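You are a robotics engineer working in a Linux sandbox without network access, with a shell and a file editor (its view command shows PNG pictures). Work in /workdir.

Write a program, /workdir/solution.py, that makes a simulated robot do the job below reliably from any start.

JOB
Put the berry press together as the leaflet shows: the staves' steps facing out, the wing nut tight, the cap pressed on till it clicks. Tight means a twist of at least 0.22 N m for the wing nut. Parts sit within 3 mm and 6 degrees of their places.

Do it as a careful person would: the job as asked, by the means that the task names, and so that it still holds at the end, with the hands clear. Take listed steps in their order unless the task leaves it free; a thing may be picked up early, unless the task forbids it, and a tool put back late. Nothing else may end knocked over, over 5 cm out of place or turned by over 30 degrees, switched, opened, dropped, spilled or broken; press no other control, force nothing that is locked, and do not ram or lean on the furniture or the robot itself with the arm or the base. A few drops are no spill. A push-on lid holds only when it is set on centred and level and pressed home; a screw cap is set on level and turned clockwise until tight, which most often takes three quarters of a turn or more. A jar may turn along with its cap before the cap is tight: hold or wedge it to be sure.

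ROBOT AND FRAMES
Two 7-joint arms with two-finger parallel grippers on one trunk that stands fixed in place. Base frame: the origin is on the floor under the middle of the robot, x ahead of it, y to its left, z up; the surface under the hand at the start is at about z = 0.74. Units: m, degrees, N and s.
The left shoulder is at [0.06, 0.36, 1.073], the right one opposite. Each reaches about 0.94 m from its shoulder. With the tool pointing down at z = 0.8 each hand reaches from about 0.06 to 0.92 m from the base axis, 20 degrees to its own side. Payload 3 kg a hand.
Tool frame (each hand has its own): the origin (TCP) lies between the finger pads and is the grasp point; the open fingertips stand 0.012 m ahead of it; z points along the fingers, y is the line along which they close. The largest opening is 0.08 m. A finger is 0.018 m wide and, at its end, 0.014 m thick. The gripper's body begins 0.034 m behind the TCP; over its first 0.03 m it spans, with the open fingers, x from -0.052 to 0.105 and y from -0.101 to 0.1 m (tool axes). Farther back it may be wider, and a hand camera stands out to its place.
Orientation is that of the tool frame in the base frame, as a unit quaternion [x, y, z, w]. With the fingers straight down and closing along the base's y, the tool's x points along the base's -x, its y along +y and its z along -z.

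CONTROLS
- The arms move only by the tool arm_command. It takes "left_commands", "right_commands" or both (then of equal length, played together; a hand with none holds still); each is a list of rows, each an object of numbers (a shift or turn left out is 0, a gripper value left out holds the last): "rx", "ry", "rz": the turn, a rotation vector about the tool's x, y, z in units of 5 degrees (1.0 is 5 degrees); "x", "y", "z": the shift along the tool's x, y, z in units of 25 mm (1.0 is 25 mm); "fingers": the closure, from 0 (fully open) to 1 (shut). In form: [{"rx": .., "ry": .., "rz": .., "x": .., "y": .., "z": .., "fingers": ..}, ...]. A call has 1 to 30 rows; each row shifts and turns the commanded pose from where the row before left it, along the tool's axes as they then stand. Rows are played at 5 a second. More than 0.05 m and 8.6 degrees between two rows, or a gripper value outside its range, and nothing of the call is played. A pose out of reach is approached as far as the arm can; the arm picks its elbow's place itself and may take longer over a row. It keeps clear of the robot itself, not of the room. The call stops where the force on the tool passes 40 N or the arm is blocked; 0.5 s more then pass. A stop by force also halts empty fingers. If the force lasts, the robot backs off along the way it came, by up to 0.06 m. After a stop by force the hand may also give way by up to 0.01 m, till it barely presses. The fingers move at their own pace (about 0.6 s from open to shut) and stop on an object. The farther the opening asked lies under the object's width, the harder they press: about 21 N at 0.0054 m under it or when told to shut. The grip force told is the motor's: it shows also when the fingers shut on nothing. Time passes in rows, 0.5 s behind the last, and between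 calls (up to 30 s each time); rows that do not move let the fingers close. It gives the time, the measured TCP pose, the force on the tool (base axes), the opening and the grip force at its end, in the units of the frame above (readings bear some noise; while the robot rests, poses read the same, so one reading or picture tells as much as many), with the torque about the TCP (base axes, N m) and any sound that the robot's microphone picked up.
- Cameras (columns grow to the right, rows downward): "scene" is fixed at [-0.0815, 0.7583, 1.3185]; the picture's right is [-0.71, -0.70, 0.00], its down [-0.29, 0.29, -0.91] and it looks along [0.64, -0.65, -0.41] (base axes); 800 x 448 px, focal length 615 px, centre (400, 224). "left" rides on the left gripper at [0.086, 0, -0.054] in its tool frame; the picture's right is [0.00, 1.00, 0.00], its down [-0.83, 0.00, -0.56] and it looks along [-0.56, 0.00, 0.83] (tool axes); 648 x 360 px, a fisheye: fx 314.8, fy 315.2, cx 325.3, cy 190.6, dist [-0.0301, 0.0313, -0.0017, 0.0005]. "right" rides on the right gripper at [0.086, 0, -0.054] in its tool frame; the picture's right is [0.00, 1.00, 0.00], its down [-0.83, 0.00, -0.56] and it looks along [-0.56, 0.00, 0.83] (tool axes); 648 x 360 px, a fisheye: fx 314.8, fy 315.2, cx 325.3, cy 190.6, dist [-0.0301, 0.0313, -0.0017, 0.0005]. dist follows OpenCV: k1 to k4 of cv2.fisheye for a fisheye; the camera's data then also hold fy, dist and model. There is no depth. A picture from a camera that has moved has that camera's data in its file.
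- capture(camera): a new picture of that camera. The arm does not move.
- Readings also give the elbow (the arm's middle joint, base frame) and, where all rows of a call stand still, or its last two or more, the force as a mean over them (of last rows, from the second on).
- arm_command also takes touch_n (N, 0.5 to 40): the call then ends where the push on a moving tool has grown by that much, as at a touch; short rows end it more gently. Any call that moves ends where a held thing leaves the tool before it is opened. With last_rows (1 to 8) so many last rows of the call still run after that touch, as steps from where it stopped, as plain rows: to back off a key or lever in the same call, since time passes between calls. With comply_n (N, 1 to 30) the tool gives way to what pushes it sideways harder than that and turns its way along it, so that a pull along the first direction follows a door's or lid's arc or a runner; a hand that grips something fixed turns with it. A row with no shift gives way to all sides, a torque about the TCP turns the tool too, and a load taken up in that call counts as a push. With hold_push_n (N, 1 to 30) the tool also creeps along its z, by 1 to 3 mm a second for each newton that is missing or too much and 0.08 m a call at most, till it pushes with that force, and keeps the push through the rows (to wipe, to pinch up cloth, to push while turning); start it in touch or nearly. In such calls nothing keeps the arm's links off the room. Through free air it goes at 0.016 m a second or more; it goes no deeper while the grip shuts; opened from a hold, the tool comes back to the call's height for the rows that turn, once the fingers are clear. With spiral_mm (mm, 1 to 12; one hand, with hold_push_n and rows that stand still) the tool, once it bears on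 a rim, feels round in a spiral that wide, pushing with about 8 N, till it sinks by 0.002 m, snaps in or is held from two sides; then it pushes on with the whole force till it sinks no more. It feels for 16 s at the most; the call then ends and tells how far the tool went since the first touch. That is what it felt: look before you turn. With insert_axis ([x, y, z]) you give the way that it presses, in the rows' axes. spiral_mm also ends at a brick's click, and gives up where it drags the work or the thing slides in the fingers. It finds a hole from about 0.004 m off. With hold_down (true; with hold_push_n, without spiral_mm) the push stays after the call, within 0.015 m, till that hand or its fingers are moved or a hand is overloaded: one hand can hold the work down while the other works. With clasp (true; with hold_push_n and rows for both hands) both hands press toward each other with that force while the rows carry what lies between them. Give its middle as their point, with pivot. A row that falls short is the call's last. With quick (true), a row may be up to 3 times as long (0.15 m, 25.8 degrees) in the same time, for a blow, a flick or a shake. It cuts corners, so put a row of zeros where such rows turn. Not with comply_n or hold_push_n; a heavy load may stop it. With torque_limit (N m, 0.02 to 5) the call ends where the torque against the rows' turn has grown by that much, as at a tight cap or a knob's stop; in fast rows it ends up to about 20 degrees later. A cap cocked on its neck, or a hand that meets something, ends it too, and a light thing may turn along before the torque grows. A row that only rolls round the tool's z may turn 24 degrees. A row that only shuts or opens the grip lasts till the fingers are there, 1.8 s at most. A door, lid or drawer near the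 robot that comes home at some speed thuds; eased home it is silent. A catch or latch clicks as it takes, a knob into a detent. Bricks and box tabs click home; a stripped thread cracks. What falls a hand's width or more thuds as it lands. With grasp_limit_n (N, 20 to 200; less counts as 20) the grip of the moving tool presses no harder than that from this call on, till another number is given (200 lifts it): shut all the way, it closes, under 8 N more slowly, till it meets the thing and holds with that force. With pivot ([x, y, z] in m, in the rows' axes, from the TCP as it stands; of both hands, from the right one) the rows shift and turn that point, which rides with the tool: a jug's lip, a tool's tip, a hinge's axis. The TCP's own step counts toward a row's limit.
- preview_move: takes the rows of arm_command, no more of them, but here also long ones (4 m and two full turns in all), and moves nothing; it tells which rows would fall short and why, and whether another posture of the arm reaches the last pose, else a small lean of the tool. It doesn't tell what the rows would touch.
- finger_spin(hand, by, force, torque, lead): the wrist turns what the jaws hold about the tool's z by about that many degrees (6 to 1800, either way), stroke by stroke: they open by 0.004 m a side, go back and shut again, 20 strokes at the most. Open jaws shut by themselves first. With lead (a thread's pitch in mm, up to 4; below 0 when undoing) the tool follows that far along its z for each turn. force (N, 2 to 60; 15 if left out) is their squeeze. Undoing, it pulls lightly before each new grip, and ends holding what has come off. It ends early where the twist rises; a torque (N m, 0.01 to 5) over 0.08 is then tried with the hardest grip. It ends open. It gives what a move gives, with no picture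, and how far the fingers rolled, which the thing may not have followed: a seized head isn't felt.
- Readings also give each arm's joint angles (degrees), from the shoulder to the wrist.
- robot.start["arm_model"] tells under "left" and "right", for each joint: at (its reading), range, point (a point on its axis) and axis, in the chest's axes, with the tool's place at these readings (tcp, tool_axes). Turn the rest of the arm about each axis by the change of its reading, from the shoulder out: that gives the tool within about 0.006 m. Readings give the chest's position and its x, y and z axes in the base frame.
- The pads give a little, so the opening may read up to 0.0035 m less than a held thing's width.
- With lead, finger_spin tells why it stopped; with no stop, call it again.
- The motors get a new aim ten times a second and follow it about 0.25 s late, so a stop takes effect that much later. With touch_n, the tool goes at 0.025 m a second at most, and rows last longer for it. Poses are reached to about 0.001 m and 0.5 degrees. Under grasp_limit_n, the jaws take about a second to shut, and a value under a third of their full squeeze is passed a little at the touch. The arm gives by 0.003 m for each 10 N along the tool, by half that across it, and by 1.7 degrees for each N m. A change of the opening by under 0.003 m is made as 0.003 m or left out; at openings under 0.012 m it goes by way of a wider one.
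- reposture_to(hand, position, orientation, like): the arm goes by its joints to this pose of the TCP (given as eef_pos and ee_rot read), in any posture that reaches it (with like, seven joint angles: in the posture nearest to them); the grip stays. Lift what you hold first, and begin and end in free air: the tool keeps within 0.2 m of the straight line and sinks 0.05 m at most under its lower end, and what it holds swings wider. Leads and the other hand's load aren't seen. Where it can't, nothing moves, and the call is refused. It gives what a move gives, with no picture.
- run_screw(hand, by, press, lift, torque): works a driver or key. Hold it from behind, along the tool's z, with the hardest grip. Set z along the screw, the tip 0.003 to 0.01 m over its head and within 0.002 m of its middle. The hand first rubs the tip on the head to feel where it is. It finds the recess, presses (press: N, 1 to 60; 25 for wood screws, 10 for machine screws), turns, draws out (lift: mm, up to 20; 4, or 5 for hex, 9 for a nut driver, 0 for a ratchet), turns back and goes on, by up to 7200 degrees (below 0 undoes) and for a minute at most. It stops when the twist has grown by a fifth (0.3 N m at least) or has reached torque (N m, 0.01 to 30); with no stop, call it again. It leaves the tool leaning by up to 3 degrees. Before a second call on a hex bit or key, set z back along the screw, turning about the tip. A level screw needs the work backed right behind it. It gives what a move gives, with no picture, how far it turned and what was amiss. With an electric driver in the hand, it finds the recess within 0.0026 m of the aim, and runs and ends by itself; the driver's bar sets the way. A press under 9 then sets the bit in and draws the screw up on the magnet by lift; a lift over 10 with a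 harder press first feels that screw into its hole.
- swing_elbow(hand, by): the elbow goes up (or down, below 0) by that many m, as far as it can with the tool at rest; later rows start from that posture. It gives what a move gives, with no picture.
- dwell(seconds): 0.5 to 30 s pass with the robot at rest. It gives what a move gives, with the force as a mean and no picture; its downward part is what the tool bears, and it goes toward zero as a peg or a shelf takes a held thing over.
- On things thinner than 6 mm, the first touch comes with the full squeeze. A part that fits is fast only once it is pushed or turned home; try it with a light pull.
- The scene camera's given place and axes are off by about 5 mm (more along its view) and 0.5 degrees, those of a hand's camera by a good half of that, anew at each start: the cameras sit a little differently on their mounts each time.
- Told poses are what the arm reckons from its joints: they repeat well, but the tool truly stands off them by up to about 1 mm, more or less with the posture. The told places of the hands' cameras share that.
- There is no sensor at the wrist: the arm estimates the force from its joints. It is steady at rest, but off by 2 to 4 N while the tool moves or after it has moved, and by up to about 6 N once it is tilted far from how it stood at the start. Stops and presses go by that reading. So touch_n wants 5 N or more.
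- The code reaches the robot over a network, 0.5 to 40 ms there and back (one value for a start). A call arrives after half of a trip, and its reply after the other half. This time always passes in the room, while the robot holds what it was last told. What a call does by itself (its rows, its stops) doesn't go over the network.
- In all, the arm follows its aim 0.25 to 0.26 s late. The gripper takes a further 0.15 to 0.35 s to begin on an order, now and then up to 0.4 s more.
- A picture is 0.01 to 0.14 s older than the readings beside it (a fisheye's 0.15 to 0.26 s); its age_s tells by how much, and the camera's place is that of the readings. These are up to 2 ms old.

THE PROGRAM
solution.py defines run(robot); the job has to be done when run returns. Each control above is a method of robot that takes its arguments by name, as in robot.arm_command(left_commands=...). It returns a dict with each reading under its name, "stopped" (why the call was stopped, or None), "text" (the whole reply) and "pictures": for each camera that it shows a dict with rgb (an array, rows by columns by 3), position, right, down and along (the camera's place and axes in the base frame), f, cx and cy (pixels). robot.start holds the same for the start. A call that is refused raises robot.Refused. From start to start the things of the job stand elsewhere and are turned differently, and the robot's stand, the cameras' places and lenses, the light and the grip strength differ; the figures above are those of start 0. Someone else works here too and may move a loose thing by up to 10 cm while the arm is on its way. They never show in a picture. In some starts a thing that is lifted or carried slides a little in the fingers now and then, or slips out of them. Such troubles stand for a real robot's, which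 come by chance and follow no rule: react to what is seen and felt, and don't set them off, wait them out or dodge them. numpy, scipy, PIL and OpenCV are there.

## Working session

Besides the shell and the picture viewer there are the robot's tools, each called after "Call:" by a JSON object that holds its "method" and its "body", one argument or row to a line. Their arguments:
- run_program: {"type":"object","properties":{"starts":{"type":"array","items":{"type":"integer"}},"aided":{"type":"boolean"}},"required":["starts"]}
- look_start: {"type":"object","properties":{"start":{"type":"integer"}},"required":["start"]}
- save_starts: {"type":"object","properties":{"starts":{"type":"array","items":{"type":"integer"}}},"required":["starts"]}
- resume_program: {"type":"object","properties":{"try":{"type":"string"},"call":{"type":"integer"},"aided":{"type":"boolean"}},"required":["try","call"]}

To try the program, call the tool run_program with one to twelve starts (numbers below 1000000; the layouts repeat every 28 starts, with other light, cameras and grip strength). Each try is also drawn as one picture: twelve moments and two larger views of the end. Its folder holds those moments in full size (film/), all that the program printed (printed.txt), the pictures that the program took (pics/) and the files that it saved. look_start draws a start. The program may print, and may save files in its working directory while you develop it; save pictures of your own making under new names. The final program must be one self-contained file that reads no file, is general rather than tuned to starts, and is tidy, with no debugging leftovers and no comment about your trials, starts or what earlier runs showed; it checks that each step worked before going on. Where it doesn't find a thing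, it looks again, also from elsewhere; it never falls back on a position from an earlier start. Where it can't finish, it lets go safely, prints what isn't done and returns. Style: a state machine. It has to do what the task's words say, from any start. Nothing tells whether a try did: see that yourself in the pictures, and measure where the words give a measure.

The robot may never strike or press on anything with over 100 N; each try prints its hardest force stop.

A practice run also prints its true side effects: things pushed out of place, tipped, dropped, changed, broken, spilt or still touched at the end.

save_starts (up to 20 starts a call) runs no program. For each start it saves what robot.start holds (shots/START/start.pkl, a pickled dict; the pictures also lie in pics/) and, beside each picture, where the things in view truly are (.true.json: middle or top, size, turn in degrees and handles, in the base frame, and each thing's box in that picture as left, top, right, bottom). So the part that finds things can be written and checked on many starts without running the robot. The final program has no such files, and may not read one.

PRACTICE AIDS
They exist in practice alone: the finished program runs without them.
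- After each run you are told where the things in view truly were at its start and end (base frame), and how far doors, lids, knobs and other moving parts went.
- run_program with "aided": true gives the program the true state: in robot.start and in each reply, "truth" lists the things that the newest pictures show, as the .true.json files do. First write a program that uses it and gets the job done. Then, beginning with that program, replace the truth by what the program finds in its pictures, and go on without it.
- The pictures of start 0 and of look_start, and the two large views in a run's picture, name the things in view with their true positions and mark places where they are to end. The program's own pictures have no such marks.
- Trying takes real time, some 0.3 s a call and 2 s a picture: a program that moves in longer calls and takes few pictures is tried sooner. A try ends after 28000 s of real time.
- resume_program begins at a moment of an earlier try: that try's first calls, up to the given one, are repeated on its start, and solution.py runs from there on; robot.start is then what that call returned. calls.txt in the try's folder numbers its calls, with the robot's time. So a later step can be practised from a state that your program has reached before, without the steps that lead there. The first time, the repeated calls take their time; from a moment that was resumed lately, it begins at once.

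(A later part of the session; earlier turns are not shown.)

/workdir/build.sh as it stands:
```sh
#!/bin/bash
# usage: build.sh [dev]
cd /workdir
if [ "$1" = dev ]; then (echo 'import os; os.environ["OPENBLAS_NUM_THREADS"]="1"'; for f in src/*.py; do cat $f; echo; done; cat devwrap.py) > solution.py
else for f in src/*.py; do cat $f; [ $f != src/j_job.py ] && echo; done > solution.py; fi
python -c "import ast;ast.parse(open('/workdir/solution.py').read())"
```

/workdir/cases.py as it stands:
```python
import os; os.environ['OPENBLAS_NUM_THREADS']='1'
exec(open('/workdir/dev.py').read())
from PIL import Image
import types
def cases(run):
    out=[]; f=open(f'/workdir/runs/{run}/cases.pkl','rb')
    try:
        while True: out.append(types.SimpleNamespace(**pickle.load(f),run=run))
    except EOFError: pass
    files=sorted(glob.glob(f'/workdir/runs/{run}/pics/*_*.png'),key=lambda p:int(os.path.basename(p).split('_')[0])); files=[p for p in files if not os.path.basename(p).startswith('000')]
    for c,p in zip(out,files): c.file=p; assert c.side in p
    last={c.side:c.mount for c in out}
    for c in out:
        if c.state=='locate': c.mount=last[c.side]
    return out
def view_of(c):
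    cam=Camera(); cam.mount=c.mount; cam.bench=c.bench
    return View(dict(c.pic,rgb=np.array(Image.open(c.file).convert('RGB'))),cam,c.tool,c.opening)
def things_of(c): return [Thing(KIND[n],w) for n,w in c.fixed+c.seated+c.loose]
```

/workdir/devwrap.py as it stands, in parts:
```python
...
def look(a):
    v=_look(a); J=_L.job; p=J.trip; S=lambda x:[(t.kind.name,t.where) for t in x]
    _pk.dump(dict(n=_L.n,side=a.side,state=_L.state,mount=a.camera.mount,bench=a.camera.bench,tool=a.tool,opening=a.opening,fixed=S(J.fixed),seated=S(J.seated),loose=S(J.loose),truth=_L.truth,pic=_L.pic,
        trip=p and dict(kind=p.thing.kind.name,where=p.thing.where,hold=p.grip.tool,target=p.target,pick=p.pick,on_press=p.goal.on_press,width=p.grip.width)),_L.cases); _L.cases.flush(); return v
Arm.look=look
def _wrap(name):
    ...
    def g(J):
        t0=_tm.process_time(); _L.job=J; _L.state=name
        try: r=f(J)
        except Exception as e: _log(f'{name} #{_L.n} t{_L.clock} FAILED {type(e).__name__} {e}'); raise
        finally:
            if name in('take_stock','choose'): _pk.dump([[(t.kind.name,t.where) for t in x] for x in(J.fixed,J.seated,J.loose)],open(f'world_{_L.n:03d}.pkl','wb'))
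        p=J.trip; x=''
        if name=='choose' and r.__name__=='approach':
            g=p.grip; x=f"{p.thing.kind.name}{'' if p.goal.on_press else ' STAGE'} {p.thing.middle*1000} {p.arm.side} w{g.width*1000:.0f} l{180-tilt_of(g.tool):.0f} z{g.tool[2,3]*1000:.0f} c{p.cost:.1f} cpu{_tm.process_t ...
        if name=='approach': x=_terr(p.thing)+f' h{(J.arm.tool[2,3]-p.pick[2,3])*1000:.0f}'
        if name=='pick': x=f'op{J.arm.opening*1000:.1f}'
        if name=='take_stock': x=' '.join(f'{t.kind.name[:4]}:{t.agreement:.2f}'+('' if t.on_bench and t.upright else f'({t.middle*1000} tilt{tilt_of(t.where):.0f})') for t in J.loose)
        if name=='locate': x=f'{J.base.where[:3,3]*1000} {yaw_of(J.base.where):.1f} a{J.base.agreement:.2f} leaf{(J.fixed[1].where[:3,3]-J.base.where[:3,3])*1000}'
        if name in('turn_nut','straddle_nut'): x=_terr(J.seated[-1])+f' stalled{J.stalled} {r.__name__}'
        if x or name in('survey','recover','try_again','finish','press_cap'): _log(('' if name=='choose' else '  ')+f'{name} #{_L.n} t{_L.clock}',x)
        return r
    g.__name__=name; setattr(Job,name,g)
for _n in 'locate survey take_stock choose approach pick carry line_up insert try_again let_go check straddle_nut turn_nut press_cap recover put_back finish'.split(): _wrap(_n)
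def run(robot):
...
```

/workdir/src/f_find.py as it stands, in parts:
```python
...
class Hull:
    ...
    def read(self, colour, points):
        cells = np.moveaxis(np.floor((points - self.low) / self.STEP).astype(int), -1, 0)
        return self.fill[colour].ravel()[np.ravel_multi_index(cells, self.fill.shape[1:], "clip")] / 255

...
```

```bash
cd /workdir; cat src/j_*
```

```text
# ---------------------------------------------------------------- judging what a view shows

DOUBTED = 0.3
IN_HAND = spread((0.4, 0.8, 1.5), (0.2, 0.7, 2))
NEARLY_FIXED = spread((1.5, 1.5, 1), (0, 0, 1))
ON_SPINDLE = spread((0.3, 0.3, 2), (0, 0, 8))
IN_SEAT = spread((1, 1, 2), (1.5, 1.5, 3))


def without(things, thing):
    return [other for other in things if other is not thing]


def in_hand(load, view, others):
    """The held part as the view shows it. One view can't tell a shift along its rays, so the plainest slide is taken."""
    frame = flat_pose(*view.tool[:3, 3], yaw_of(view.tool))
    local = inverse(frame) @ view.tool @ load.where

    def fitted(sideways=(0,), downward=(0,), swings=(0,), skews=(0,)):
        slides = [pose((x * MM, 0, -z * MM), turn("y", swing) @ turn("z", skew))
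                  for x, z, swing, skew in itertools.product(sideways, downward, swings, skews)]
        return best_fit([Thing(load.kind, frame @ slide @ local) for slide in slides], [view], others, IN_HAND, frame)

    held = unless_beaten(fitted(), fitted(downward=(-4, 0, 4, 8, 12), skews=(-8, 0, 8) if load.kind is STAVE else (0,)))
    if held.agreement < 0.5:
        held = unless_beaten(held, fitted((-6, 0, 6), (-7, 0, 7, 14), (-30, -20, -10, 0, 10, 20, 30)))
    return held


def is_near(thing, where):
    """Whether a thing is at that pose, or at one that looks the same."""
    twins = where @ same_poses(thing.kind)
    return (norm(thing.middle - apply(where, thing.kind.shape.middle)) < 4 * MM
            and min(angle_between(thing.where, twin) for twin in twins) < (10 if thing.kind.fold > 8 else 6))


def is_seated(thing, views, others):
    """Whether the views show the part where it is thought to sit, and not stuck higher up."""
    higher = [Thing(thing.kind, raised(thing.where, rise * MM)) for rise in (5, 11, 18)]
    seen = unless_beaten(best_fit([thing], views, others, IN_SEAT), best_fit(higher, views, others, IN_SEAT))
    return seen.agreement > DOUBTED and is_near(seen, thing.where)


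def on_bench(thing, view, others):
    """A thing on the bench as the view shows it, near where it was seen before."""
    yaws = (0,) if thing.kind.fold > 8 and thing.upright else (0, -15, 15)
    turns = [pose(thing.middle, turn("z", yaw)) @ pose(-thing.middle) for yaw in yaws]
    return best_fit([Thing(thing.kind, spin @ thing.where) for spin in turns], [view], others, ON_BENCH)


def bench_views(arm, turns):
    """Poses from which to see the arm's half of the bench; each further turn looks from elsewhere."""
    spots = ((0.50, 0.44, 10), (0.72, 0.48, 0), (0.82, 0.32, -10), (0.68, 0.18, 0), (0.50, 0.16, 10))
    yaw, back = ((0, 0), (-80, 0.06), (-160, 0.12))[turns % 3]
    return [pose((x - back, arm.sign * y, 1.04), tool_axes(arm.sign * yaw, 0 if yaw else lean)) for x, y, lean in spots]


def press_views(arm, base, turns):
    """Poses from which to see the press from all sides."""
    sides = ((40, 0, 0.05, 0.99), (-30, -15, 0.12, 1.0), (-100, 0, 0.05, 1.02), (-170, 0, 0.05, 0.99))
    yaws = [arm.sign * (yaw + 25 * (turns % 3)) for yaw, *_ in sides]
    return [pose(base.where[:3, 3] * (1, 1, 0) - heading(yaw) * back + height * UP, tool_axes(yaw, lean))
            for yaw, (_, lean, back, height) in zip(yaws, sides)]


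# ---------------------------------------------------------------- the job

MOST_MISHAPS = 25
MOST_TRIPS = 45
MOST_STROKES = 40
HARD = 7.0
VIEWING = 75 * MM
TRIES = np.array([(0, 0), (0, 0), (2, 0), (-2, 0), (0, 2), (0, -2), (4, 0), (-4, 0)]) * MM
PITCH = 2 * MM
NUT_TIGHT_Z = TABLE_Z + 151 * MM
NEARLY_DOWN = 4 * MM
WINGS, WING_SPAN = 13 * MM * UP, 68 * MM
TWIST_NM = 0.45


class Job:
    """The state machine. Each state is a method that returns the next one; a mishap leads to recover."""

    def __init__(self, robot):
        self.robot = robot
        self.arms = [Arm(robot, "left"), Arm(robot, "right")]
        self.arm, self.base, self.trip = self.arms[0], None, None
        self.fixed, self.seated, self.loose = [], [], []
        self.views, self.doubts, self.hardness = [], [], {}
        self.mishaps = self.trips = self.searches = self.misses = self.strokes = 0
        self.stalled = self.tight = self.clicked = False

    def run(self):
        state = self.locate
        while state:
            try:
                state = state()
            except (Mishap, self.robot.Refused) as mishap:
                print(f"{state.__name__}: {mishap}")
                self.mishaps += 1
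                if self.mishaps < MOST_MISHAPS:
                    state = self.recover
                else:
                    state = self.finish if self.mishaps < MOST_MISHAPS + 2 else None
        undone = [f"{kind.name} not on" for kind in self.wanting]
        undone += ["wing nut not tight"] * (not self.tight) + ["cap not clicked home"] * (not self.clicked)
        print("NOT DONE: " + ", ".join(undone) if undone else "The press is together.")

    # ------------------------------------------------------------ what is known

    @property
    def things(self):
        return [*self.fixed, *self.seated, *self.loose]

    @property
    def room(self):
        return Room(self.things)

    @property
    def wanting(self):
        """The parts still to go on, in the leaflet's order."""
        kinds = list(LEAFLET_ORDER)
        for thing in self.seated:
            kinds.remove(thing.kind)
        return kinds

    def engage(self, arm):
        """Makes an arm the one at work, with the other out of its way."""
        for other in without(self.arms, arm):
            self.arm = other
            other.park(self.room)
        self.arm = arm
        if abs(arm.joints[2]) > 35:
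            arm.park(self.room)

    def look_from(self, arm, poses):
        self.engage(arm)
        views, room = [], self.room
        for where in map(arm.within_reach, poses):
            if find_route(arm.chain, arm.joints, arm.tool, where, room, FULL_OPENING):
                arm.travel(where, room, FULL_OPENING)
                views.append(arm.look())
        if not views:
            raise Mishap("there is no place to look from")
        return views

    def hull(self, height):
        """What the views show over the whole bench, besides the known things."""
        return Hull(self.views, self.things, *(self.base.where[:3, 3] + ((-0.445, -0.72, 0), (0.39, 0.72, height))))

    def doubt(self, thing):
        """Calls for a new survey, unless one has found the thing at this place after the same doubt."""
        if all(norm(thing.middle - place) > 8 * MM for place in self.doubts):
            self.doubts.append(thing.middle)
            raise Mishap(f"the {thing.kind.name} isn't seen where it was")

    # ------------------------------------------------------------ states: finding things

    def locate(self):
        """Finds the press's base and the leaflet, and calibrates both cameras on the base."""
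        wide = [self.look_from(arm, bench_views(arm, self.mishaps)) for arm in self.arms]
        middle = [views[-1] for views in wide]
        hull = Hull(middle, [], (0.45, -0.35, TABLE_Z), (0.95, 0.35, TABLE_Z + 0.06))
        found = find(BASE, 1, hull, middle, [], believed=0.25)
        if not found:
            raise Mishap("the base isn't seen")
        base, close = found[0], {}
        for arm, views in zip(self.arms[::-1], wide[::-1]):
            close[arm] = self.look_from(arm, press_views(arm, found[0], self.mishaps))[::-1] + views[-2:]
            base = calibrate(arm.camera, base, close[arm])
        views = [view for views in close.values() for view in views]
        twins = [Thing(BASE, base.where @ flat_pose(0, 0, 0, yaw)) for yaw in range(0, 360, 15)]
        base = max((rate(fit(twin, views[:4], [], ON_BENCH), views, []) for twin in twins), key=lambda twin: twin.evidence)
        bases = [calibrate(arm.camera, base, close[arm]) for arm in self.arms]
        base = rate(fit(Thing(BASE, raised(bases[0].where, TABLE_Z - bases[0].where[2, 3])), views, [], ON_BENCH), views, [])
        if base.agreement < DOUBTED:
            raise Mishap("the base isn't seen clearly")
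        self.views = views + [view for views in wide for view in views[:-2]]
        leaflet = find_leaflet(base, nearest_views(apply(base.where, (0.2, 0.03, 0.03)), self.views, 8))
        self.base, self.fixed = base, [base, leaflet, Thing(WALLS, base.where)]
        return self.take_stock

    def survey(self):
        """Looks at the whole bench anew."""
        self.views = []
        for arm in (self.arm, *without(self.arms, self.arm)):
            poses = press_views(arm, self.base, self.searches)[::-1] + bench_views(arm, self.searches)[::-1]
            self.views += self.look_from(arm, poses)
        return self.take_stock

    def take_stock(self):
        """Checks the parts that went on last, and finds all loose things in the views."""
        self.loose = []
        for thing in [thing for thing in self.seated if thing.kind is self.seated[-1].kind]:
            if not is_seated(thing, nearest_views(thing.middle, self.views, 5), without(self.things, thing)):
                self.seated.remove(thing)
        self.loose = find(RACK, 1, self.hull(0.03), self.views, self.things)
        hull, sought = self.hull(0.21), sorted(self.wanting, key=lambda kind: -kind.shape.area) + [RACK] * (not self.loose)
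        for resting, kind in itertools.product((True, False), dict.fromkeys(sought)):
            if kind in sought and kind is not RACK:
                for thing in find(kind, sought.count(kind), hull, self.views, self.things, resting):
                    sought.remove(kind)
                    self.enter(thing)
        built = built_press(self.base)
        self.hardness = {thing: hardness(self.arms, thing, [thing, *self.fixed, *built[:last_step(thing.kind)]])
                         for thing in self.loose if thing.kind in GRIPS}
        self.searches = self.searches + 1 if sought else 0
        if self.searches % 3:
            raise Mishap("not seen: " + ", ".join(kind.name for kind in sought))
        return self.choose

    def enter(self, thing):
        """Notes a thing that was found: as seated if it is the next part and at a seat, else as loose."""
        if thing.kind in self.wanting[:1]:
            for seat in seat_goal(thing.kind, self.base, self.seated).poses:
                if thing.kind is NUT:
                    seat[2, 3] = np.clip(thing.where[2, 3], NUT_TIGHT_Z, seat[2, 3])
                if is_near(thing, seat):
                    return self.seated.append(Thing(thing.kind, seat))
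        self.loose.append(thing)

    # ------------------------------------------------------------ states: one part's trip

    def errands(self, kind):
        """Pairs of a thing and a way to deal with it, the most pressing first.

        A thing that the growing press would shut in goes first. One that can't go straight on is set down for a better
        grip, or else dragged into the open; and what stands in the way is moved.
        """
        movable = sorted(self.hardness.keys() & set(self.loose), key=lambda thing: -self.hardness[thing])
        due, ways = [thing for thing in movable if thing.kind is kind], (self.to_press, self.to_bench, self.dragged)
        for thing in movable:
            if self.hardness[thing] > HARD or (thing in due and not thing.upright):
                standing = thing.kind is STAVE and thing.upright
                yield from ((thing, way) for way in ways[thing not in due:3 - standing])
        yield from ((thing, way) for way in ways[:2] for thing in due)
        gaps = {thing: min((norm(thing.middle - other.middle) for other in due), default=1) for thing in movable}
        yield from ((thing, self.to_bench) for thing in sorted(gaps, key=gaps.get) if 0 < gaps[thing] < 0.2)
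        yield from ((thing, self.dragged) for thing in due)

    def bench_goal(self, thing):
        return bench_goal(thing.kind, thing.middle, self.base, Room(without(self.things, thing)))

    def to_press(self, thing):
        return trips(self.arms, thing, seat_goal(thing.kind, self.base, self.seated), self.things)

    def to_bench(self, thing):
        return trips(self.arms, thing, self.bench_goal(thing), self.things)

    def dragged(self, thing):
        return drags(self.arms, thing, self.things)

    def is_passable(self, trip, from_home=True):
        """Whether the arm has a way to the part, and on to the goal."""
        arm, grip, others = trip.arm, trip.grip, Room(without(self.things, trip.thing))
        joints, start = (arm.home_joints, arm.home) if from_home else (arm.joints, arm.tool)
        there = find_route(arm.chain, joints, start, trip.pick, self.room, FULL_OPENING, over=VIEWING, slack=2)
        if not there or not trip.goal:
            return there
        return find_route(arm.chain, there[1], trip.pick, trip.over_target, others, grip.width, trip.load, slack=3)

    def choose(self):
        """Decides on the next step."""
        if self.seated and self.seated[-1].kind is NUT and not self.tight:
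            return self.straddle_nut
        if not self.wanting:
            return self.finish if self.clicked else self.press_cap
        self.trips += 1
        if self.trips > MOST_TRIPS:
            return self.finish
        kind = self.wanting[0]
        for thing, way in dict.fromkeys(self.errands(kind)):
            self.trip = next(filter(self.is_passable, way(thing)), None)
            if self.trip:
                return self.approach
        self.searches += 1
        self.mishaps += 3
        raise Mishap(f"no {kind.name} can be taken")

    def approach(self):
        """Brings the hand over the part, and checks that it and its neighbours are where they were."""
        trip, thing, arm = self.trip, self.trip.thing, self.trip.arm
        self.engage(arm)
        if not self.is_passable(trip, from_home=False):
            arm.park(self.room)
        arm.travel(trip.pick, self.room, trip.grip.opening, over=VIEWING)
        view = arm.look()
        for other in without(self.loose, thing):
            if norm((other.middle - thing.middle)[:2]) < 0.2 and view.inside(view.project(other.middle), 25):
                rest = without(self.things, other)
                seen = rate(fit(other, [view], rest, ON_BENCH), [view], rest)
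                if seen.shown > 0.6 and (seen.agreement < DOUBTED / 2 or norm(seen.middle - other.middle) > 10 * MM):
                    self.doubt(other)
        others = without(self.things, thing)
        if thing.on_bench:
            seen = on_bench(thing, view, others)
        else:
            seen = rate(fit(thing, [view, *nearest_views(thing.middle, self.views, 3)], others, ANYHOW), [view], others)
        if seen.agreement < DOUBTED or norm(seen.middle - thing.middle) > 10 * MM:
            self.doubt(thing)
        else:
            trip.pick, thing.where = seen.where @ inverse(thing.where) @ trip.pick, seen.where
        if pick_crowding(self.room, trip.pick, trip.grip.opening, SCRAPING) == np.inf:
            return self.choose
        return self.pick if trip.goal else self.drag

    def drag(self):
        self.arm.feel_down(self.trip.pick)
        self.arm.drag(self.trip.target @ self.trip.grip.tool)
        return self.survey

    def pick(self):
        trip, arm = self.trip, self.arm
        if arm.feel_down(trip.pick) > 3 * MM:
            raise Mishap(f"the hand met something over the {trip.thing.kind.name}")
        arm.set_fingers(0)
        if abs(arm.opening - trip.grip.width) > 4.5 * MM:
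            arm.set_fingers(trip.grip.opening)
            raise Mishap(f"the fingers didn't close on the {trip.thing.kind.name}")
        self.loose.remove(trip.thing)
        arm.holding, self.misses = True, 0
        return self.carry

    def carry(self):
        self.arm.travel(self.trip.over_target, self.room, self.trip.grip.width, self.trip.load)
        return self.line_up

    def see_load(self, view):
        """The held part in the view. A slide that it shows is noted in the grip."""
        trip = self.trip
        expected, held = Thing(trip.thing.kind, view.tool @ trip.load.where), in_hand(trip.load, view, self.things)
        if held.agreement < DOUBTED:
            if trip.goal.on_press:
                raise Mishap(f"the {held.kind.name} isn't seen in the fingers")
            return expected
        if norm(held.corners - expected.corners).max() > 3 * MM:
            trip.grip.tool = inverse(held.where) @ view.tool
        return held

    def take_aim(self):
        """Sees how the part is held and where its goal is.

        Returns the tool's pose with the part at the goal, and how far over that it has to be let go.
        """
        trip, view = self.trip, self.arm.look()
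        held, target = self.see_load(view), trip.target
        hold = inverse(held.where) @ view.tool
        rise, cost = release_rise(self.room, target @ hold, trip.grip.opening, trip.goal, SCRAPING)
        if cost == np.inf or self.arm.chain.strain(trip.over_target[None])[0] == np.inf:
            raise Mishap(f"the {held.kind.name} has slid too far in the fingers")
        if trip.goal.on_press:
            anchor = self.seated[0] if held.kind is STAVE else self.base
            seen = fit(anchor, [view], [held, *without(self.things, anchor)], NEARLY_FIXED, reaches=(4, 2.5, 1.5, 1.5))
            target = seen.where @ inverse(anchor.where) @ target
        return target @ hold, rise

    def line_up(self):
        """Brings the part from high up to just over its goal."""
        placed, _ = self.take_aim()
        if self.arm.feel_down(raised(placed, self.trip.goal.hover)) > 3 * MM:
            return self.try_again
        return self.insert

    def insert(self):
        """Lowers the part into its goal; each further try goes in a little beside the first."""
        trip, (placed, rise) = self.trip, self.take_aim()
        aside = np.r_[TRIES[self.misses] * (0.6 if trip.thing.kind is STAVE else 1), rise]
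        if self.arm.feel_down(shifted(placed, turn("z", yaw_of(placed)) @ aside), step=2.5 * MM) > 2.5 * MM:
            return self.try_again if trip.goal.on_press else self.let_go
        return self.let_go

    def try_again(self):
        """Lifts a part that met something on its way in."""
        self.misses += 1
        self.arm.rise(max(8 * MM, self.trip.over_target[2, 3] + 5 * MM - self.arm.tool[2, 3]))
        if self.misses == len(TRIES):
            raise Mishap(f"the {self.trip.thing.kind.name} won't go in")
        return self.line_up

    def let_go(self):
        """Opens the fingers, unless the part has stayed behind on its way in."""
        trip, arm = self.trip, self.arm
        if trip.goal.on_press:
            held = in_hand(trip.load, arm.look(), self.things)
            local = inverse(trip.target) @ held.where
            if held.agreement > DOUBTED and (local[2, 3] > trip.goal.drops[1] + 3 * MM or tilt_of(local) > 8):
                return self.try_again
        arm.set_fingers(trip.grip.opening)
        arm.rise(45 * MM)
        return self.check if trip.goal.on_press else self.survey

    def check(self):
        """Sees that the part sits in its place."""
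        placed, others = Thing(self.trip.thing.kind, self.trip.target), self.things
        self.seated.append(placed)
        if not is_seated(placed, [self.arm.look()], others):
            raise Mishap(f"the {placed.kind.name} isn't seen in its place")
        return self.choose

    # ------------------------------------------------------------ states: the nut and the cap

    def hover_over(self, point, yaw=0.0):
        """Brings the better placed hand, open and upright, over a point; returns its pose at the point."""
        tools = {arm: pose(point, tool_axes(arm.middle_yaw(point) + yaw)) for arm in self.arms}
        self.engage(min(self.arms, key=lambda arm: arm.chain.strain(tools[arm][None])[0] - 0.3 * (arm is self.arm)))
        self.arm.travel(tools[self.arm], self.room, FULL_OPENING, over=60 * MM)
        return tools[self.arm]

    def see_nut(self, yaws):
        """Notes the height and the yaw at which a view shows the nut; returns whether it does."""
        nut = self.seated[-1]
        guesses = [Thing(NUT, nut.where @ flat_pose(0, 0, 0, yaw)) for yaw in yaws]
        seen = best_fit(guesses, [self.arm.look()], without(self.things, nut), ON_SPINDLE)
        if seen.agreement > DOUBTED:
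            nut.where = flat_pose(*self.base.where[:2, 3], seen.where[2, 3], yaw_of(seen.where))
        return seen.agreement > DOUBTED

    def straddle_nut(self):
        """Finds the nut's wings from above, and sets the open fingers beside them."""
        tool = self.hover_over(apply(self.seated[-1].where, WINGS))
        if not self.see_nut(range(0, 180, 15)):
            raise Mishap("the wing nut isn't seen on the spindle")
        if self.arm.feel_down(tool) > 3 * MM:
            raise Mishap("the hand met something over the wing nut")
        return self.turn_nut

    def turn_nut(self):
        """One clockwise stroke of up to about half a turn. The nut is tight when it is down and stalls twice running."""
        arm, nut = self.arm, self.seated[-1]
        self.strokes += 1
        if self.strokes > MOST_STROKES:
            return self.finish
        gap, point = nut.where[2, 3] - NUT_TIGHT_Z, apply(nut.where, WINGS)
        middle = arm.middle_yaw(point)
        first = middle - 60 + (yaw_of(nut.where) + 90 - middle + 60) % 180
        arm.play(rolling(arm.tool[:3, 3], point, arm.yaw_near(middle), first, 8), rest=1)
        arm.set_fingers(0)
        if arm.opening < WING_SPAN - 5 * MM:
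            arm.set_fingers(FULL_OPENING)
            return self.straddle_nut
        start = point - 2 * MM * UP * (gap > 9 * MM)  # a push, so that the thread takes
        end = start - PITCH * (first - middle + 90) / 360 * UP
        stalled = arm.twist(rolling(start, end, first, middle - 90, 8 if gap > NEARLY_DOWN else 3.5), TWIST_NM)
        turned_by, slid_off = first - arm.yaw_near(middle), arm.opening < WING_SPAN - 5 * MM
        arm.set_fingers(FULL_OPENING)
        nut.where = nut.where @ flat_pose(0, 0, -PITCH * turned_by / 360, -turned_by)
        self.tight = self.stalled and stalled and gap < NEARLY_DOWN and turned_by < 45
        self.stalled = stalled
        if self.tight:
            arm.rise(45 * MM)
            return self.choose
        return self.turn_nut if not slid_off and self.see_nut([0]) else self.straddle_nut

    def press_cap(self):
        """Presses the cap with the shut fingertips, harder each time, till it clicks."""
        cap = self.seated[-1]
        touch = self.hover_over(apply(cap.where, 30 * MM * UP))
        arm = self.arm
        arm.set_fingers(0)
        for force in (22, 30, 36, 40):
            arm.feel_down(raised(touch, 4 * MM))
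            arm.play(path_between(arm.aim, raised(touch, -40 * MM), step=2.5 * MM), touch_n=force)
            self.clicked = bool(re.search("snap|click", str(arm.reading.get("heard"))))
            arm.rise(touch[2, 3] + 15 * MM - arm.tool[2, 3])
            if self.clicked:
                return self.choose
        self.mishaps += 5
        raise Mishap("the cap didn't click")

    # ------------------------------------------------------------ states: setbacks and the end

    def recover(self):
        """Sets a held part down on the bench; with empty hands, looks at everything again."""
        arm, trip = self.arm, self.trip
        arm.holding = arm.holding and arm.opening > trip.grip.width - 5 * MM
        if not arm.holding:
            if 5 * MM < arm.opening < FULL_OPENING - 3 * MM:
                arm.set_fingers(min(arm.opening + 6 * MM, FULL_OPENING))
            if not find_route(arm.chain, arm.joints, arm.tool, arm.home, self.room, FULL_OPENING):
                arm.back_off(30 * MM, 30 * MM)
            return self.survey if self.base else self.locate
        trip.goal, self.misses = self.bench_goal(trip.thing), 0
        target = best_place(arm, self.room, trip.grip, trip.goal)[1]
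        if target is None:
            return self.put_back
        trip.target = trip.goal.poses[target]
        return self.carry

    def put_back(self):
        """Lets the held part go where it was taken from."""
        arm, trip = self.arm, self.trip
        arm.travel(trip.pick, self.room, trip.grip.width, trip.load)
        arm.feel_down(raised(trip.pick, MM))
        arm.set_fingers(trip.grip.opening)
        return self.survey

    def finish(self):
        """Lets go and takes both hands clear."""
        if self.arm.holding:
            self.put_back()
        for arm in (self.arm, *without(self.arms, self.arm)):
            arm.park(self.room)


def run(robot):
    Job(robot).run()
```

```bash
cd /workdir; cat t19.py; cat lib.py; cat w10.py; cat ex4.py; ls runs | tail -20
```

```text
exec(open('t9.py').read().split("if __name__")[0])
WS=(30,32,34,36,38,40,42,44,49,50,52,55)
def free_of(t,things): return Room(things).tree.query(apply(t.where,t.kind.cloud))[0].min()>.0035 and Room(things).gap_to(t.where,t.kind.shape.bounds*.7,np.arange(len(Room(things).points)))>0
def case(seed,kinds):
    rng=np.random.default_rng(seed); J=job(wld(WS[seed%12])); hard(J); kind=kinds[rng.integers(len(kinds))]
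    n=1+rng.integers(8) if kind is STAVE else LEAFLET_ORDER.index(kind)
    for k in LEAFLET_ORDER[:n]:
        t=max([t for t in J.loose if t.kind is k],key=lambda t:J.hardness[t]); J.loose.remove(t)
        P=seat_goal(k,J.base,J.seated).poses; t.where=P[rng.integers(len(P))] if k is STAVE else P[0]; J.seated.append(t)
    t=max([t for t in J.loose if t.kind is kind],key=lambda t:J.hardness[t]); m=t.middle
    for _ in range(200):
        rest=kind.rests[rng.integers(1 if kind is STAVE else 0,len(kind.rests))]; p=m+heading(rng.uniform(0,360))*rng.uniform(.03,.12)
        t.where=kind.resting(turn('z',rng.uniform(0,360))@rest,*p[:2])
        if free_of(t,without(J.things,t)) and norm((p-J.base.middle)[:2])>.1 and p[0]<J.fixed[1].where[0,3]+1*(abs(p[1]-J.fixed[1].where[1,3])>.21): break
    hard(J); return J,t,n
if __name__=='__main__':
    kinds=[STAVE] if sys.argv[1]=='s' else [RING,HOOP,PLATE,SPACER,WASHER,NUT,CAP]
    for seed in (range(int(sys.argv[2]),int(sys.argv[3])) if len(sys.argv)==4 else map(int,sys.argv[2].split(','))):
        J,t,n=case(seed,kinds); t0=time.time(); out=[]; print(seed,n,t.kind.name[:4],(t.middle*1000).round(),f't{tilt_of(t.where):.0f}',end=' ')
        while t not in J.seated:
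            try: d=step(J)
            except Mishap as m: out.append('STUCK'); break
            out.append(d[4:] if J.trip.thing is t else '('+d[:9]+')')
            if len(out)>9: out.append('LOOP'); break
        print('|'.join(out),round(time.time()-t0),flush=True)
exec(open('/workdir/cases.py').read())
import tl
np.set_printoptions(precision=1)
def truth_of(c,kind,near): return min([x for x in c.truth if x['name']==NAME[kind]],key=lambda x:norm(np.array(x['centre'])-near))
def true_thing(c,kind,near):
    x=truth_of(c,kind,near); R=turn('z',x['yaw'])
    return Thing(kind,pose(np.array(x['centre'])-R@kind.shape.middle,R))
def held_cases(runs,most=2):
    out=[]
    for run_ in runs:
        key=None
        for c in cases(run_):
            if c.state in('line_up','insert') and c.trip and c.trip['on_press']:
                k=tuple(c.trip['pick'][:3,3])
                if k!=key: key=k; hold=c.trip['hold']; cnt=0
                cnt+=1
                if cnt<=most: c.hold=hold; c.kind=KIND[c.trip['kind']]; c.v=view_of(c); c.others=things_of(c); out.append(c)
    return out
def score(c,h):
    x=truth_of(c,h.kind,h.middle)
    e=(h.middle-x['centre'])*1000; ax=unit(c.tool[:3,0]*(1,1,0)); ay=np.cross(-UP,ax)
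    return np.array([e@ax,e@ay,e[2],tilt_of(h.where) if tilt_of(h.where)<90 else 180-tilt_of(h.where),x['tilt'],wrap(yaw_of(h.where)-x['yaw'],360/h.kind.fold) if h.kind.fold<20 else 0])
def groups(A):
    G=[]
    for k,c in enumerate(A):
        if c.state in('locate','survey'):
            if k and A[k-1].state==c.state and len(G[-1])<18: G[-1].append(c)
            else: G.append([c])
    return G
def why_route(chain, joints, start, end, room, opening, load=None, over=0.0, slack=0.0):
    winding=chain.winding(joints,start,end); roll=joints[6]
    columns = [column(start, np.arange(0, 0.25, 0.008)), column(end, np.arange(over, 0.25, 0.008))]
    gaps = [room.clearance(poses, opening, load, OVER_LOOSE) for poses in columns]; out=[]
    for wanted in (18 * MM, 7 * MM):
        first, last = (poses[np.argmax(gap >= wanted + 2 * MM)] for poses, gap in zip(columns, gaps))
        up, down = path_between(start, first, step=0.03), path_between(last, end, step=0.03)
        for across in arcs(first, last, winding):
            g=room.clearance(across, opening, load, OVER_LOOSE)
            if g.min()<wanted: out.append(f'gap{g.min()*1000:.0f}@{g.argmin()/len(g):.1f}'); continue
            postures, misses = (v[0] for v in chain.follow(joints[None], np.concatenate([up, across, down])[None])); s=chain.slack(postures)
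            J=chain.forward(postures)[1]; links=np.linspace(J[:,3],J[:,4],5).reshape(-1,3)
            out.append(f'miss{misses.max()*1000:.0f} slack{s.min():.0f}@{s.argmin()/len(s):.1f}{postures[s.argmin()].astype(int) if s.min()<slack else ""} arm{room.tree.query(links)[0].min()*1000:.0f}/{(links[:,2].min()-TABLE_Z)*1000:.0f}')
    print('  w',winding,roll,'rises',(first[2,3]-start[2,3])*1000,(last[2,3]-end[2,3])*1000,len(out),'; '.join(out[:3]+out[8:11]+out[-2:]))
exec(open('t9.py').read().split("if __name__")[0])
J=Job(robot)
def who(T,opening,things):
    out=[]
    for t in things:
        L=apply(inverse(T)@t.where,t.kind.cloud); L[:,1]=abs(L[:,1]); B=hand_boxes(opening)
        g=[box_gaps(L,B[k:k+1]).min()-t.kind.berth for k in range(len(B))]
        if min(g)<.01: out.append((t.kind.name,int(np.argmin(g)),round(min(g)*1000,1)))
    return out
if __name__=='__main__':
    m,W=pickle.load(open(f'/workdir/world36.pkl','rb')); K=[Thing(KIND[n],w) for n,w in W]
    for t in K[:4]: print(t.kind.name,t.where[:3,3]*1000,yaw_of(t.where),t.kind.berth)
    for yaw in (0,30,90,180):
      for lean in (0,12,-12):
        T=pose((.8197,-.0912,.755),tool_axes(yaw,lean)); print(yaw,lean,who(T,.056,K),J.arms[1].chain.strain(T[None],LIFT))

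def run(robot):
    _L.f=open('log.txt','w'); _L.cases=open('cases.pkl','wb'); R=_Rec(robot)
    J=Job(R); _L.job=J; J.locate(); J.take_stock(); rng=np.random.default_rng(int(J.loose[3].middle[0]*1e5))
    for t in sorted(J.hardness,key=lambda t:(t.kind is not STAVE,-t.middle[0])):
        try:
            J.trip=next(filter(J.is_passable,trips(J.arms,t,J.bench_goal(t),J.things,2)),None)
            if not J.trip: continue
            J.doubts=[o.middle for o in J.loose if o is not t]
            if J.approach().__name__!='pick': continue
            J.pick(); a=J.arm; a.rise(rng.uniform(.04,.09)); a.holding=False
            d=np.r_[rng.normal(0,.012,2),.015]; T=a.aim; w=np.radians(rng.normal(0,2 if t.kind is STAVE else 4,3))
            a.play([shifted(T@twist(np.r_[0,0,0,w*k]),d*min(k,2)) for k in (1,2,3)]); a.play([raised(shifted(a.aim,d*(1,1,0)),.01)],J.trip.grip.opening,rest=2,touch_n=30)
            a.aim=a.tool
        except Mishap as m:
            _log('skip',m)
            if 5*MM<J.arm.opening<.07: J.arm.set_fingers(J.arm.opening+.008)
    J.survey()
022_start36
022_start38
022_start40
022_start42
022_start44
022_start49
022_start50
022_start52
022_start55
023_start30
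023_start32
024_start32
024_start38
024_start50
025_start38
026_start28
026_start38
026_start42
026_start44
026_start50
```

```bash
cd /workdir; python - <<'E'
s=open('devwrap.py').read()
s=s.replace("on_press=p.goal.on_press,","on_press=bool(p.goal and p.goal.on_press),")
s=s.replace("""{'' if p.goal.on_press else ' STAGE'}""","""{' DRAG' if not p.goal else '' if p.goal.on_press else ' STAGE'}""")
s=s.replace("choose approach pick carry","choose approach drag pick carry")
s=s.replace("name in('survey','recover',","name in('survey','drag','recover',")
open('devwrap.py','w').write(s)
E
./build.sh dev; cp -r src src_027
```

```text
(no output)
```

Call:
{"method": "run_program", "body": {
  "starts": [31,33,35,37,39,41],
  "aided": true
}}

```text
start 31: the program ran to its end; ended at 956 s after 413 calls; force stops 0; side effects: none; picture: runs/027_start31/film.png
truly, at the start (base frame, m): socket ring middle [0.529, -0.302, 0.752], turned 26.0 degrees; oak stave middle [0.526, 0.232, 0.787], turned 4.0 degrees; oak stave middle [0.635, 0.169, 0.787], turned 164.0 degrees; oak stave middle [0.454, 0.277, 0.787], turned 147.0 degrees; oak stave middle [0.646, -0.195, 0.787], turned -18.0 degrees; oak stave middle [0.75, 0.357, 0.787], turned 69.0 degrees; oak stave middle [0.612, 0.221, 0.787], turned -69.0 degrees; oak stave middle [0.793, -0.005, 0.787], turned 148.0 degrees; oak stave middle [0.772, 0.081, 0.787], turned -115.0 degrees; top hoop middle [0.885, -0.361, 0.749], turned -13.0 degrees; pressing plate middle [0.454, -0.129, 0.766], turned -140.0 degrees; spacer block middle [0.641, 0.438, 0.752], turned 114.0 degrees; spacer block middle [0.467, 0.403, 0.752], turned 140.0 degrees; thrust washer middle [0.6, -0.501, 0.744], turned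 56.0 degrees; wing nut middle [0.78, -0.172, 0.75], turned 136.0 degrees; spindle cap middle [0.72, -0.5, 0.749], turned 130.0 degrees
truly, at the end (base frame, m): socket ring middle [0.68, -0.05, 0.787], turned 90.0 degrees; oak stave middle [0.641, -0.089, 0.826], turned -135.0 degrees; oak stave middle [0.641, -0.01, 0.826], turned 135.0 degrees; oak stave middle [0.624, -0.049, 0.826], turned 180.0 degrees; oak stave middle [0.736, -0.051, 0.826], turned -1.0 degrees; oak stave middle [0.68, -0.105, 0.826], turned -90.0 degrees; oak stave middle [0.719, -0.089, 0.826], turned -45.0 degrees; oak stave middle [0.681, 0.006, 0.826], turned 90.0 degrees; oak stave middle [0.719, -0.011, 0.826], turned 45.0 degrees; top hoop middle [0.68, -0.05, 0.861], turned 90.0 degrees; pressing plate middle [0.68, -0.05, 0.809], turned -140.0 degrees; spacer block middle [0.68, -0.049, 0.871], turned 79.0 degrees; spacer block middle [0.68, -0.05, 0.847], turned 108.0 degrees; thrust washer middle [0.68, -0.051, 0.887], turned 94.0 degrees; wing nut middle [0.68, -0.05, 0.901], turned 65.0 degrees; spindle cap middle [0.68, -0.05, 0.922], turned 174.0 degrees
approach: the arm fell short of its aim
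The press is together.

start 33: the program ran to its end; ended at 958 s after 411 calls; force stops 0; side effects: none; picture: runs/027_start33/film.png
truly, at the start (base frame, m): socket ring middle [0.611, -0.181, 0.752], turned 179.0 degrees; oak stave middle [0.552, 0.197, 0.787], turned 172.0 degrees; oak stave middle [0.797, 0.144, 0.787], turned 170.0 degrees; oak stave middle [0.64, 0.392, 0.787], turned 26.0 degrees; oak stave middle [0.53, 0.422, 0.787], turned 128.0 degrees; oak stave middle [0.636, 0.221, 0.787], turned -119.0 degrees; oak stave middle [0.822, 0.305, 0.787], turned 21.0 degrees; oak stave middle [0.564, 0.104, 0.787], turned 151.0 degrees; oak stave middle [0.81, 0.416, 0.787], turned -31.0 degrees; top hoop middle [0.792, -0.222, 0.749], turned 178.0 degrees; pressing plate middle [0.473, 0.088, 0.766], turned -19.0 degrees; spacer block middle [0.674, 0.486, 0.752], turned 52.0 degrees; spacer block middle [0.573, 0.338, 0.752], turned -108.0 degrees; thrust washer middle [0.645, -0.44, 0.744], turned -129.0 degrees; wing nut middle [0.775, -0.383, 0.75], turned -49.0 degrees; spindle cap middle [0.685, -0.355, 0.749], turned 156.0 degrees
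truly, at the end (base frame, m): socket ring middle [0.68, 0.049, 0.787], turned -90.0 degrees; oak stave middle [0.68, 0.105, 0.827], turned 90.0 degrees; oak stave middle [0.64, 0.089, 0.826], turned 135.0 degrees; oak stave middle [0.735, 0.049, 0.826], turned 0.0 degrees; oak stave middle [0.64, 0.01, 0.826], turned -135.0 degrees; oak stave middle [0.624, 0.049, 0.826], turned -180.0 degrees; oak stave middle [0.68, -0.006, 0.826], turned -90.0 degrees; oak stave middle [0.719, 0.089, 0.826], turned 45.0 degrees; oak stave middle [0.719, 0.01, 0.826], turned -45.0 degrees; top hoop middle [0.679, 0.05, 0.861], turned -90.0 degrees; pressing plate middle [0.68, 0.05, 0.809], turned 0.0 degrees; spacer block middle [0.68, 0.049, 0.871], turned 5.0 degrees; spacer block middle [0.68, 0.05, 0.847], turned -146.0 degrees; thrust washer middle [0.68, 0.05, 0.887], turned -90.0 degrees; wing nut middle [0.68, 0.05, 0.901], turned -107.0 degrees; spindle cap middle [0.68, 0.05, 0.922], turned -172.0 degrees
approach: the arm fell short of its aim
The press is together.

start 35: the program ran to its end; ended at 1578 s after 741 calls; force stops 0; side effects: none; picture: runs/027_start35/film.png
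truly, at the start (base frame, m): socket ring middle [0.716, -0.18, 0.752], turned -121.0 degrees; oak stave middle [0.561, 0.022, 0.787], turned -35.0 degrees; oak stave middle [0.804, 0.067, 0.787], turned 27.0 degrees; oak stave middle [0.594, -0.125, 0.787], turned -144.0 degrees; oak stave middle [0.494, 0.059, 0.787], turned -88.0 degrees; oak stave middle [0.657, 0.139, 0.787], turned -163.0 degrees; oak stave middle [0.851, 0.18, 0.787], turned 6.0 degrees; oak stave middle [0.644, 0.444, 0.787], turned 172.0 degrees; oak stave middle [0.72, 0.119, 0.787], turned 164.0 degrees; top hoop middle [0.851, -0.4, 0.749], turned -85.0 degrees; pressing plate middle [0.541, 0.184, 0.766], turned -58.0 degrees; spacer block middle [0.781, 0.501, 0.752], turned 162.0 degrees; spacer block middle [0.94, 0.388, 0.752], turned 99.0 degrees; thrust washer middle [0.542, -0.381, 0.744], turned 102.0 degrees; wing nut middle [0.52, -0.113, 0.75], turned -154.0 degrees; spindle cap middle [0.678, -0.324, 0.749], turned 71.0 degrees
truly, at the end (base frame, m): socket ring middle [0.68, 0.0, 0.787], turned 91.0 degrees; oak stave middle [0.625, 0.0, 0.827], turned -180.0 degrees; oak stave middle [0.736, 0.001, 0.826], turned 1.0 degrees; oak stave middle [0.641, -0.039, 0.826], turned -134.0 degrees; oak stave middle [0.72, -0.039, 0.827], turned -45.0 degrees; oak stave middle [0.68, 0.054, 0.827], turned 90.0 degrees; oak stave middle [0.719, 0.04, 0.827], turned 45.0 degrees; oak stave middle [0.642, 0.038, 0.827], turned 136.0 degrees; oak stave middle [0.681, -0.055, 0.827], turned -90.0 degrees; top hoop middle [0.682, -0.003, 0.861], turned 89.0 degrees; pressing plate middle [0.68, 0.0, 0.809], turned -55.0 degrees; spacer block middle [0.68, 0.001, 0.871], turned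 128.0 degrees; spacer block middle [0.68, 0.001, 0.847], turned 0.0 degrees; thrust washer middle [0.68, -0.001, 0.887], turned 140.0 degrees; wing nut middle [0.68, 0.0, 0.901], turned -106.0 degrees; spindle cap middle [0.68, 0.0, 0.922], turned 96.0 degrees
try_again: the stave won't go in
try_again: the stave won't go in
carry: the part slipped out of the fingers
carry: the part slipped out of the fingers
The press is together.

start 37: the program ran to its end; ended at 945 s after 410 calls; force stops 0; side effects: none; picture: runs/027_start37/film.png
truly, at the start (base frame, m): socket ring middle [0.5, -0.1, 0.752], turned 144.0 degrees; oak stave middle [0.888, 0.334, 0.787], turned 48.0 degrees; oak stave middle [0.771, 0.03, 0.787], turned -141.0 degrees; oak stave middle [0.715, 0.05, 0.787], turned -110.0 degrees; oak stave middle [0.632, -0.198, 0.787], turned 42.0 degrees; oak stave middle [0.746, 0.353, 0.787], turned -64.0 degrees; oak stave middle [0.893, 0.236, 0.787], turned -140.0 degrees; oak stave middle [0.612, 0.115, 0.787], turned 31.0 degrees; oak stave middle [0.714, -0.15, 0.787], turned 112.0 degrees; top hoop middle [0.705, -0.314, 0.749], turned 12.0 degrees; pressing plate middle [0.516, 0.083, 0.766], turned 17.0 degrees; spacer block middle [0.639, 0.22, 0.752], turned -80.0 degrees; spacer block middle [0.557, 0.302, 0.752], turned 43.0 degrees; thrust washer middle [0.741, -0.441, 0.744], turned 163.0 degrees; wing nut middle [0.556, -0.44, 0.75], turned -60.0 degrees; spindle cap middle [0.541, -0.523, 0.749], turned -141.0 degrees
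truly, at the end (base frame, m): socket ring middle [0.68, -0.05, 0.787], turned 135.0 degrees; oak stave middle [0.719, -0.089, 0.826], turned -45.0 degrees; oak stave middle [0.641, -0.01, 0.827], turned 135.0 degrees; oak stave middle [0.68, -0.105, 0.827], turned -89.0 degrees; oak stave middle [0.735, -0.049, 0.827], turned 0.0 degrees; oak stave middle [0.624, -0.05, 0.827], turned -180.0 degrees; oak stave middle [0.641, -0.089, 0.826], turned -135.0 degrees; oak stave middle [0.719, -0.01, 0.827], turned 45.0 degrees; oak stave middle [0.679, 0.005, 0.827], turned 90.0 degrees; top hoop middle [0.68, -0.051, 0.861], turned 90.0 degrees; pressing plate middle [0.68, -0.05, 0.809], turned -1.0 degrees; spacer block middle [0.68, -0.05, 0.847], turned -108.0 degrees; spacer block middle [0.68, -0.049, 0.871], turned 18.0 degrees; thrust washer middle [0.68, -0.05, 0.887], turned 165.0 degrees; wing nut middle [0.68, -0.05, 0.901], turned -115.0 degrees; spindle cap middle [0.68, -0.05, 0.922], turned -98.0 degrees
The press is together.

start 39: the program ran to its end; ended at 1114 s after 483 calls; force stops 0; side effects: none; picture: runs/027_start39/film.png
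truly, at the start (base frame, m): socket ring middle [0.447, -0.206, 0.752], turned -173.0 degrees; oak stave middle [0.845, 0.314, 0.787], turned -24.0 degrees; oak stave middle [0.572, 0.312, 0.787], turned 86.0 degrees; oak stave middle [0.791, -0.04, 0.787], turned -3.0 degrees; oak stave middle [0.558, 0.257, 0.787], turned 137.0 degrees; oak stave middle [0.838, 0.101, 0.787], turned 115.0 degrees; oak stave middle [0.464, -0.062, 0.787], turned 74.0 degrees; oak stave middle [0.706, 0.351, 0.787], turned -139.0 degrees; oak stave middle [0.647, 0.284, 0.787], turned -85.0 degrees; top hoop middle [0.486, -0.596, 0.749], turned 92.0 degrees; pressing plate middle [0.46, 0.105, 0.766], turned 103.0 degrees; spacer block middle [0.553, -0.028, 0.752], turned -63.0 degrees; spacer block middle [0.626, 0.164, 0.752], turned -21.0 degrees; thrust washer middle [0.704, -0.336, 0.744], turned -142.0 degrees; wing nut middle [0.652, -0.272, 0.75], turned 178.0 degrees; spindle cap middle [0.775, -0.436, 0.749], turned -70.0 degrees
truly, at the end (base frame, m): socket ring middle [0.68, -0.1, 0.787], turned -90.0 degrees; oak stave middle [0.624, -0.1, 0.826], turned 180.0 degrees; oak stave middle [0.641, -0.061, 0.826], turned 135.0 degrees; oak stave middle [0.735, -0.099, 0.826], turned 0.0 degrees; oak stave middle [0.68, -0.155, 0.826], turned -90.0 degrees; oak stave middle [0.68, -0.044, 0.826], turned 90.0 degrees; oak stave middle [0.719, -0.139, 0.826], turned -45.0 degrees; oak stave middle [0.641, -0.139, 0.826], turned -136.0 degrees; oak stave middle [0.719, -0.061, 0.826], turned 45.0 degrees; top hoop middle [0.681, -0.1, 0.861], turned 90.0 degrees; pressing plate middle [0.68, -0.1, 0.809], turned 78.0 degrees; spacer block middle [0.68, -0.1, 0.847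], turned -77.0 degrees; spacer block middle [0.679, -0.101, 0.871], turned -52.0 degrees; thrust washer middle [0.68, -0.101, 0.887], turned -131.0 degrees; wing nut middle [0.68, -0.1, 0.901], turned 155.0 degrees; spindle cap middle [0.68, -0.1, 0.922], turned 2.0 degrees
line_up: the stave has slid too far in the fingers
pick: the fingers didn't close on the pressing plate
The press is together.

start 41: the program ran to its end; ended at 2875 s after 1236 calls; force stops 0; side effects: none; picture: runs/027_start41/film.png
truly, at the start (base frame, m): socket ring middle [0.581, -0.369, 0.752], turned -46.0 degrees; oak stave middle [0.676, 0.39, 0.787], turned -114.0 degrees; oak stave middle [0.88, 0.278, 0.787], turned -159.0 degrees; oak stave middle [0.564, -0.011, 0.787], turned -167.0 degrees; oak stave middle [0.635, 0.199, 0.787], turned -161.0 degrees; oak stave middle [0.658, 0.342, 0.787], turned -26.0 degrees; oak stave middle [0.801, 0.321, 0.787], turned 2.0 degrees; oak stave middle [0.807, -0.191, 0.787], turned 44.0 degrees; oak stave middle [0.622, 0.035, 0.787], turned 83.0 degrees; top hoop middle [0.939, -0.372, 0.749], turned 170.0 degrees; pressing plate middle [0.45, -0.085, 0.766], turned 170.0 degrees; spacer block middle [0.554, 0.184, 0.752], turned -76.0 degrees; spacer block middle [0.57, 0.325, 0.752], turned -61.0 degrees; thrust washer middle [0.606, -0.544, 0.744], turned 171.0 degrees; wing nut middle [0.77, -0.559, 0.75], turned -152.0 degrees; spindle cap middle [0.6, -0.224, 0.749], turned -124.0 degrees
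truly, at the end (base frame, m): socket ring middle [0.68, -0.1, 0.787], turned 0.0 degrees; oak stave middle [0.641, -0.061, 0.826], turned 135.0 degrees; oak stave middle [0.68, -0.045, 0.826], turned 90.0 degrees; oak stave middle [0.681, -0.156, 0.826], turned -90.0 degrees; oak stave middle [0.641, -0.14, 0.826], turned -135.0 degrees; oak stave middle [0.72, -0.14, 0.826], turned -45.0 degrees; oak stave middle [0.625, -0.1, 0.826], turned -180.0 degrees; oak stave middle [0.736, -0.1, 0.826], turned 0.0 degrees; oak stave middle [0.719, -0.061, 0.826], turned 45.0 degrees; top hoop middle [0.681, -0.1, 0.861], turned 90.0 degrees; pressing plate middle [0.68, -0.1, 0.809], turned 151.0 degrees; spacer block middle [0.679, -0.101, 0.847], turned -98.0 degrees; spacer block middle [0.68, -0.099, 0.871], turned -90.0 degrees; thrust washer middle [0.68, -0.1, 0.887], turned -153.0 degrees; wing nut middle [0.68, -0.1, 0.901], turned -118.0 degrees; spindle cap middle [0.68, -0.1, 0.924], turned -92.0 degrees
insert: the stave isn't seen in the fingers
insert: the stave isn't seen in the fingers
insert: the stave isn't seen in the fingers
insert: the stave isn't seen in the fingers
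insert: the stave isn't seen in the fingers
insert: the stave isn't seen in the fingers
insert: the stave isn't seen in the fingers
insert: the stave isn't seen in the fingers
insert: the stave isn't seen in the fingers
insert: the stave isn't seen in the fingers
insert: the stave isn't seen in the fingers
insert: the stave isn't seen in the fingers
insert: the stave isn't seen in the fingers
insert: the stave isn't seen in the fingers
The press is together.
```

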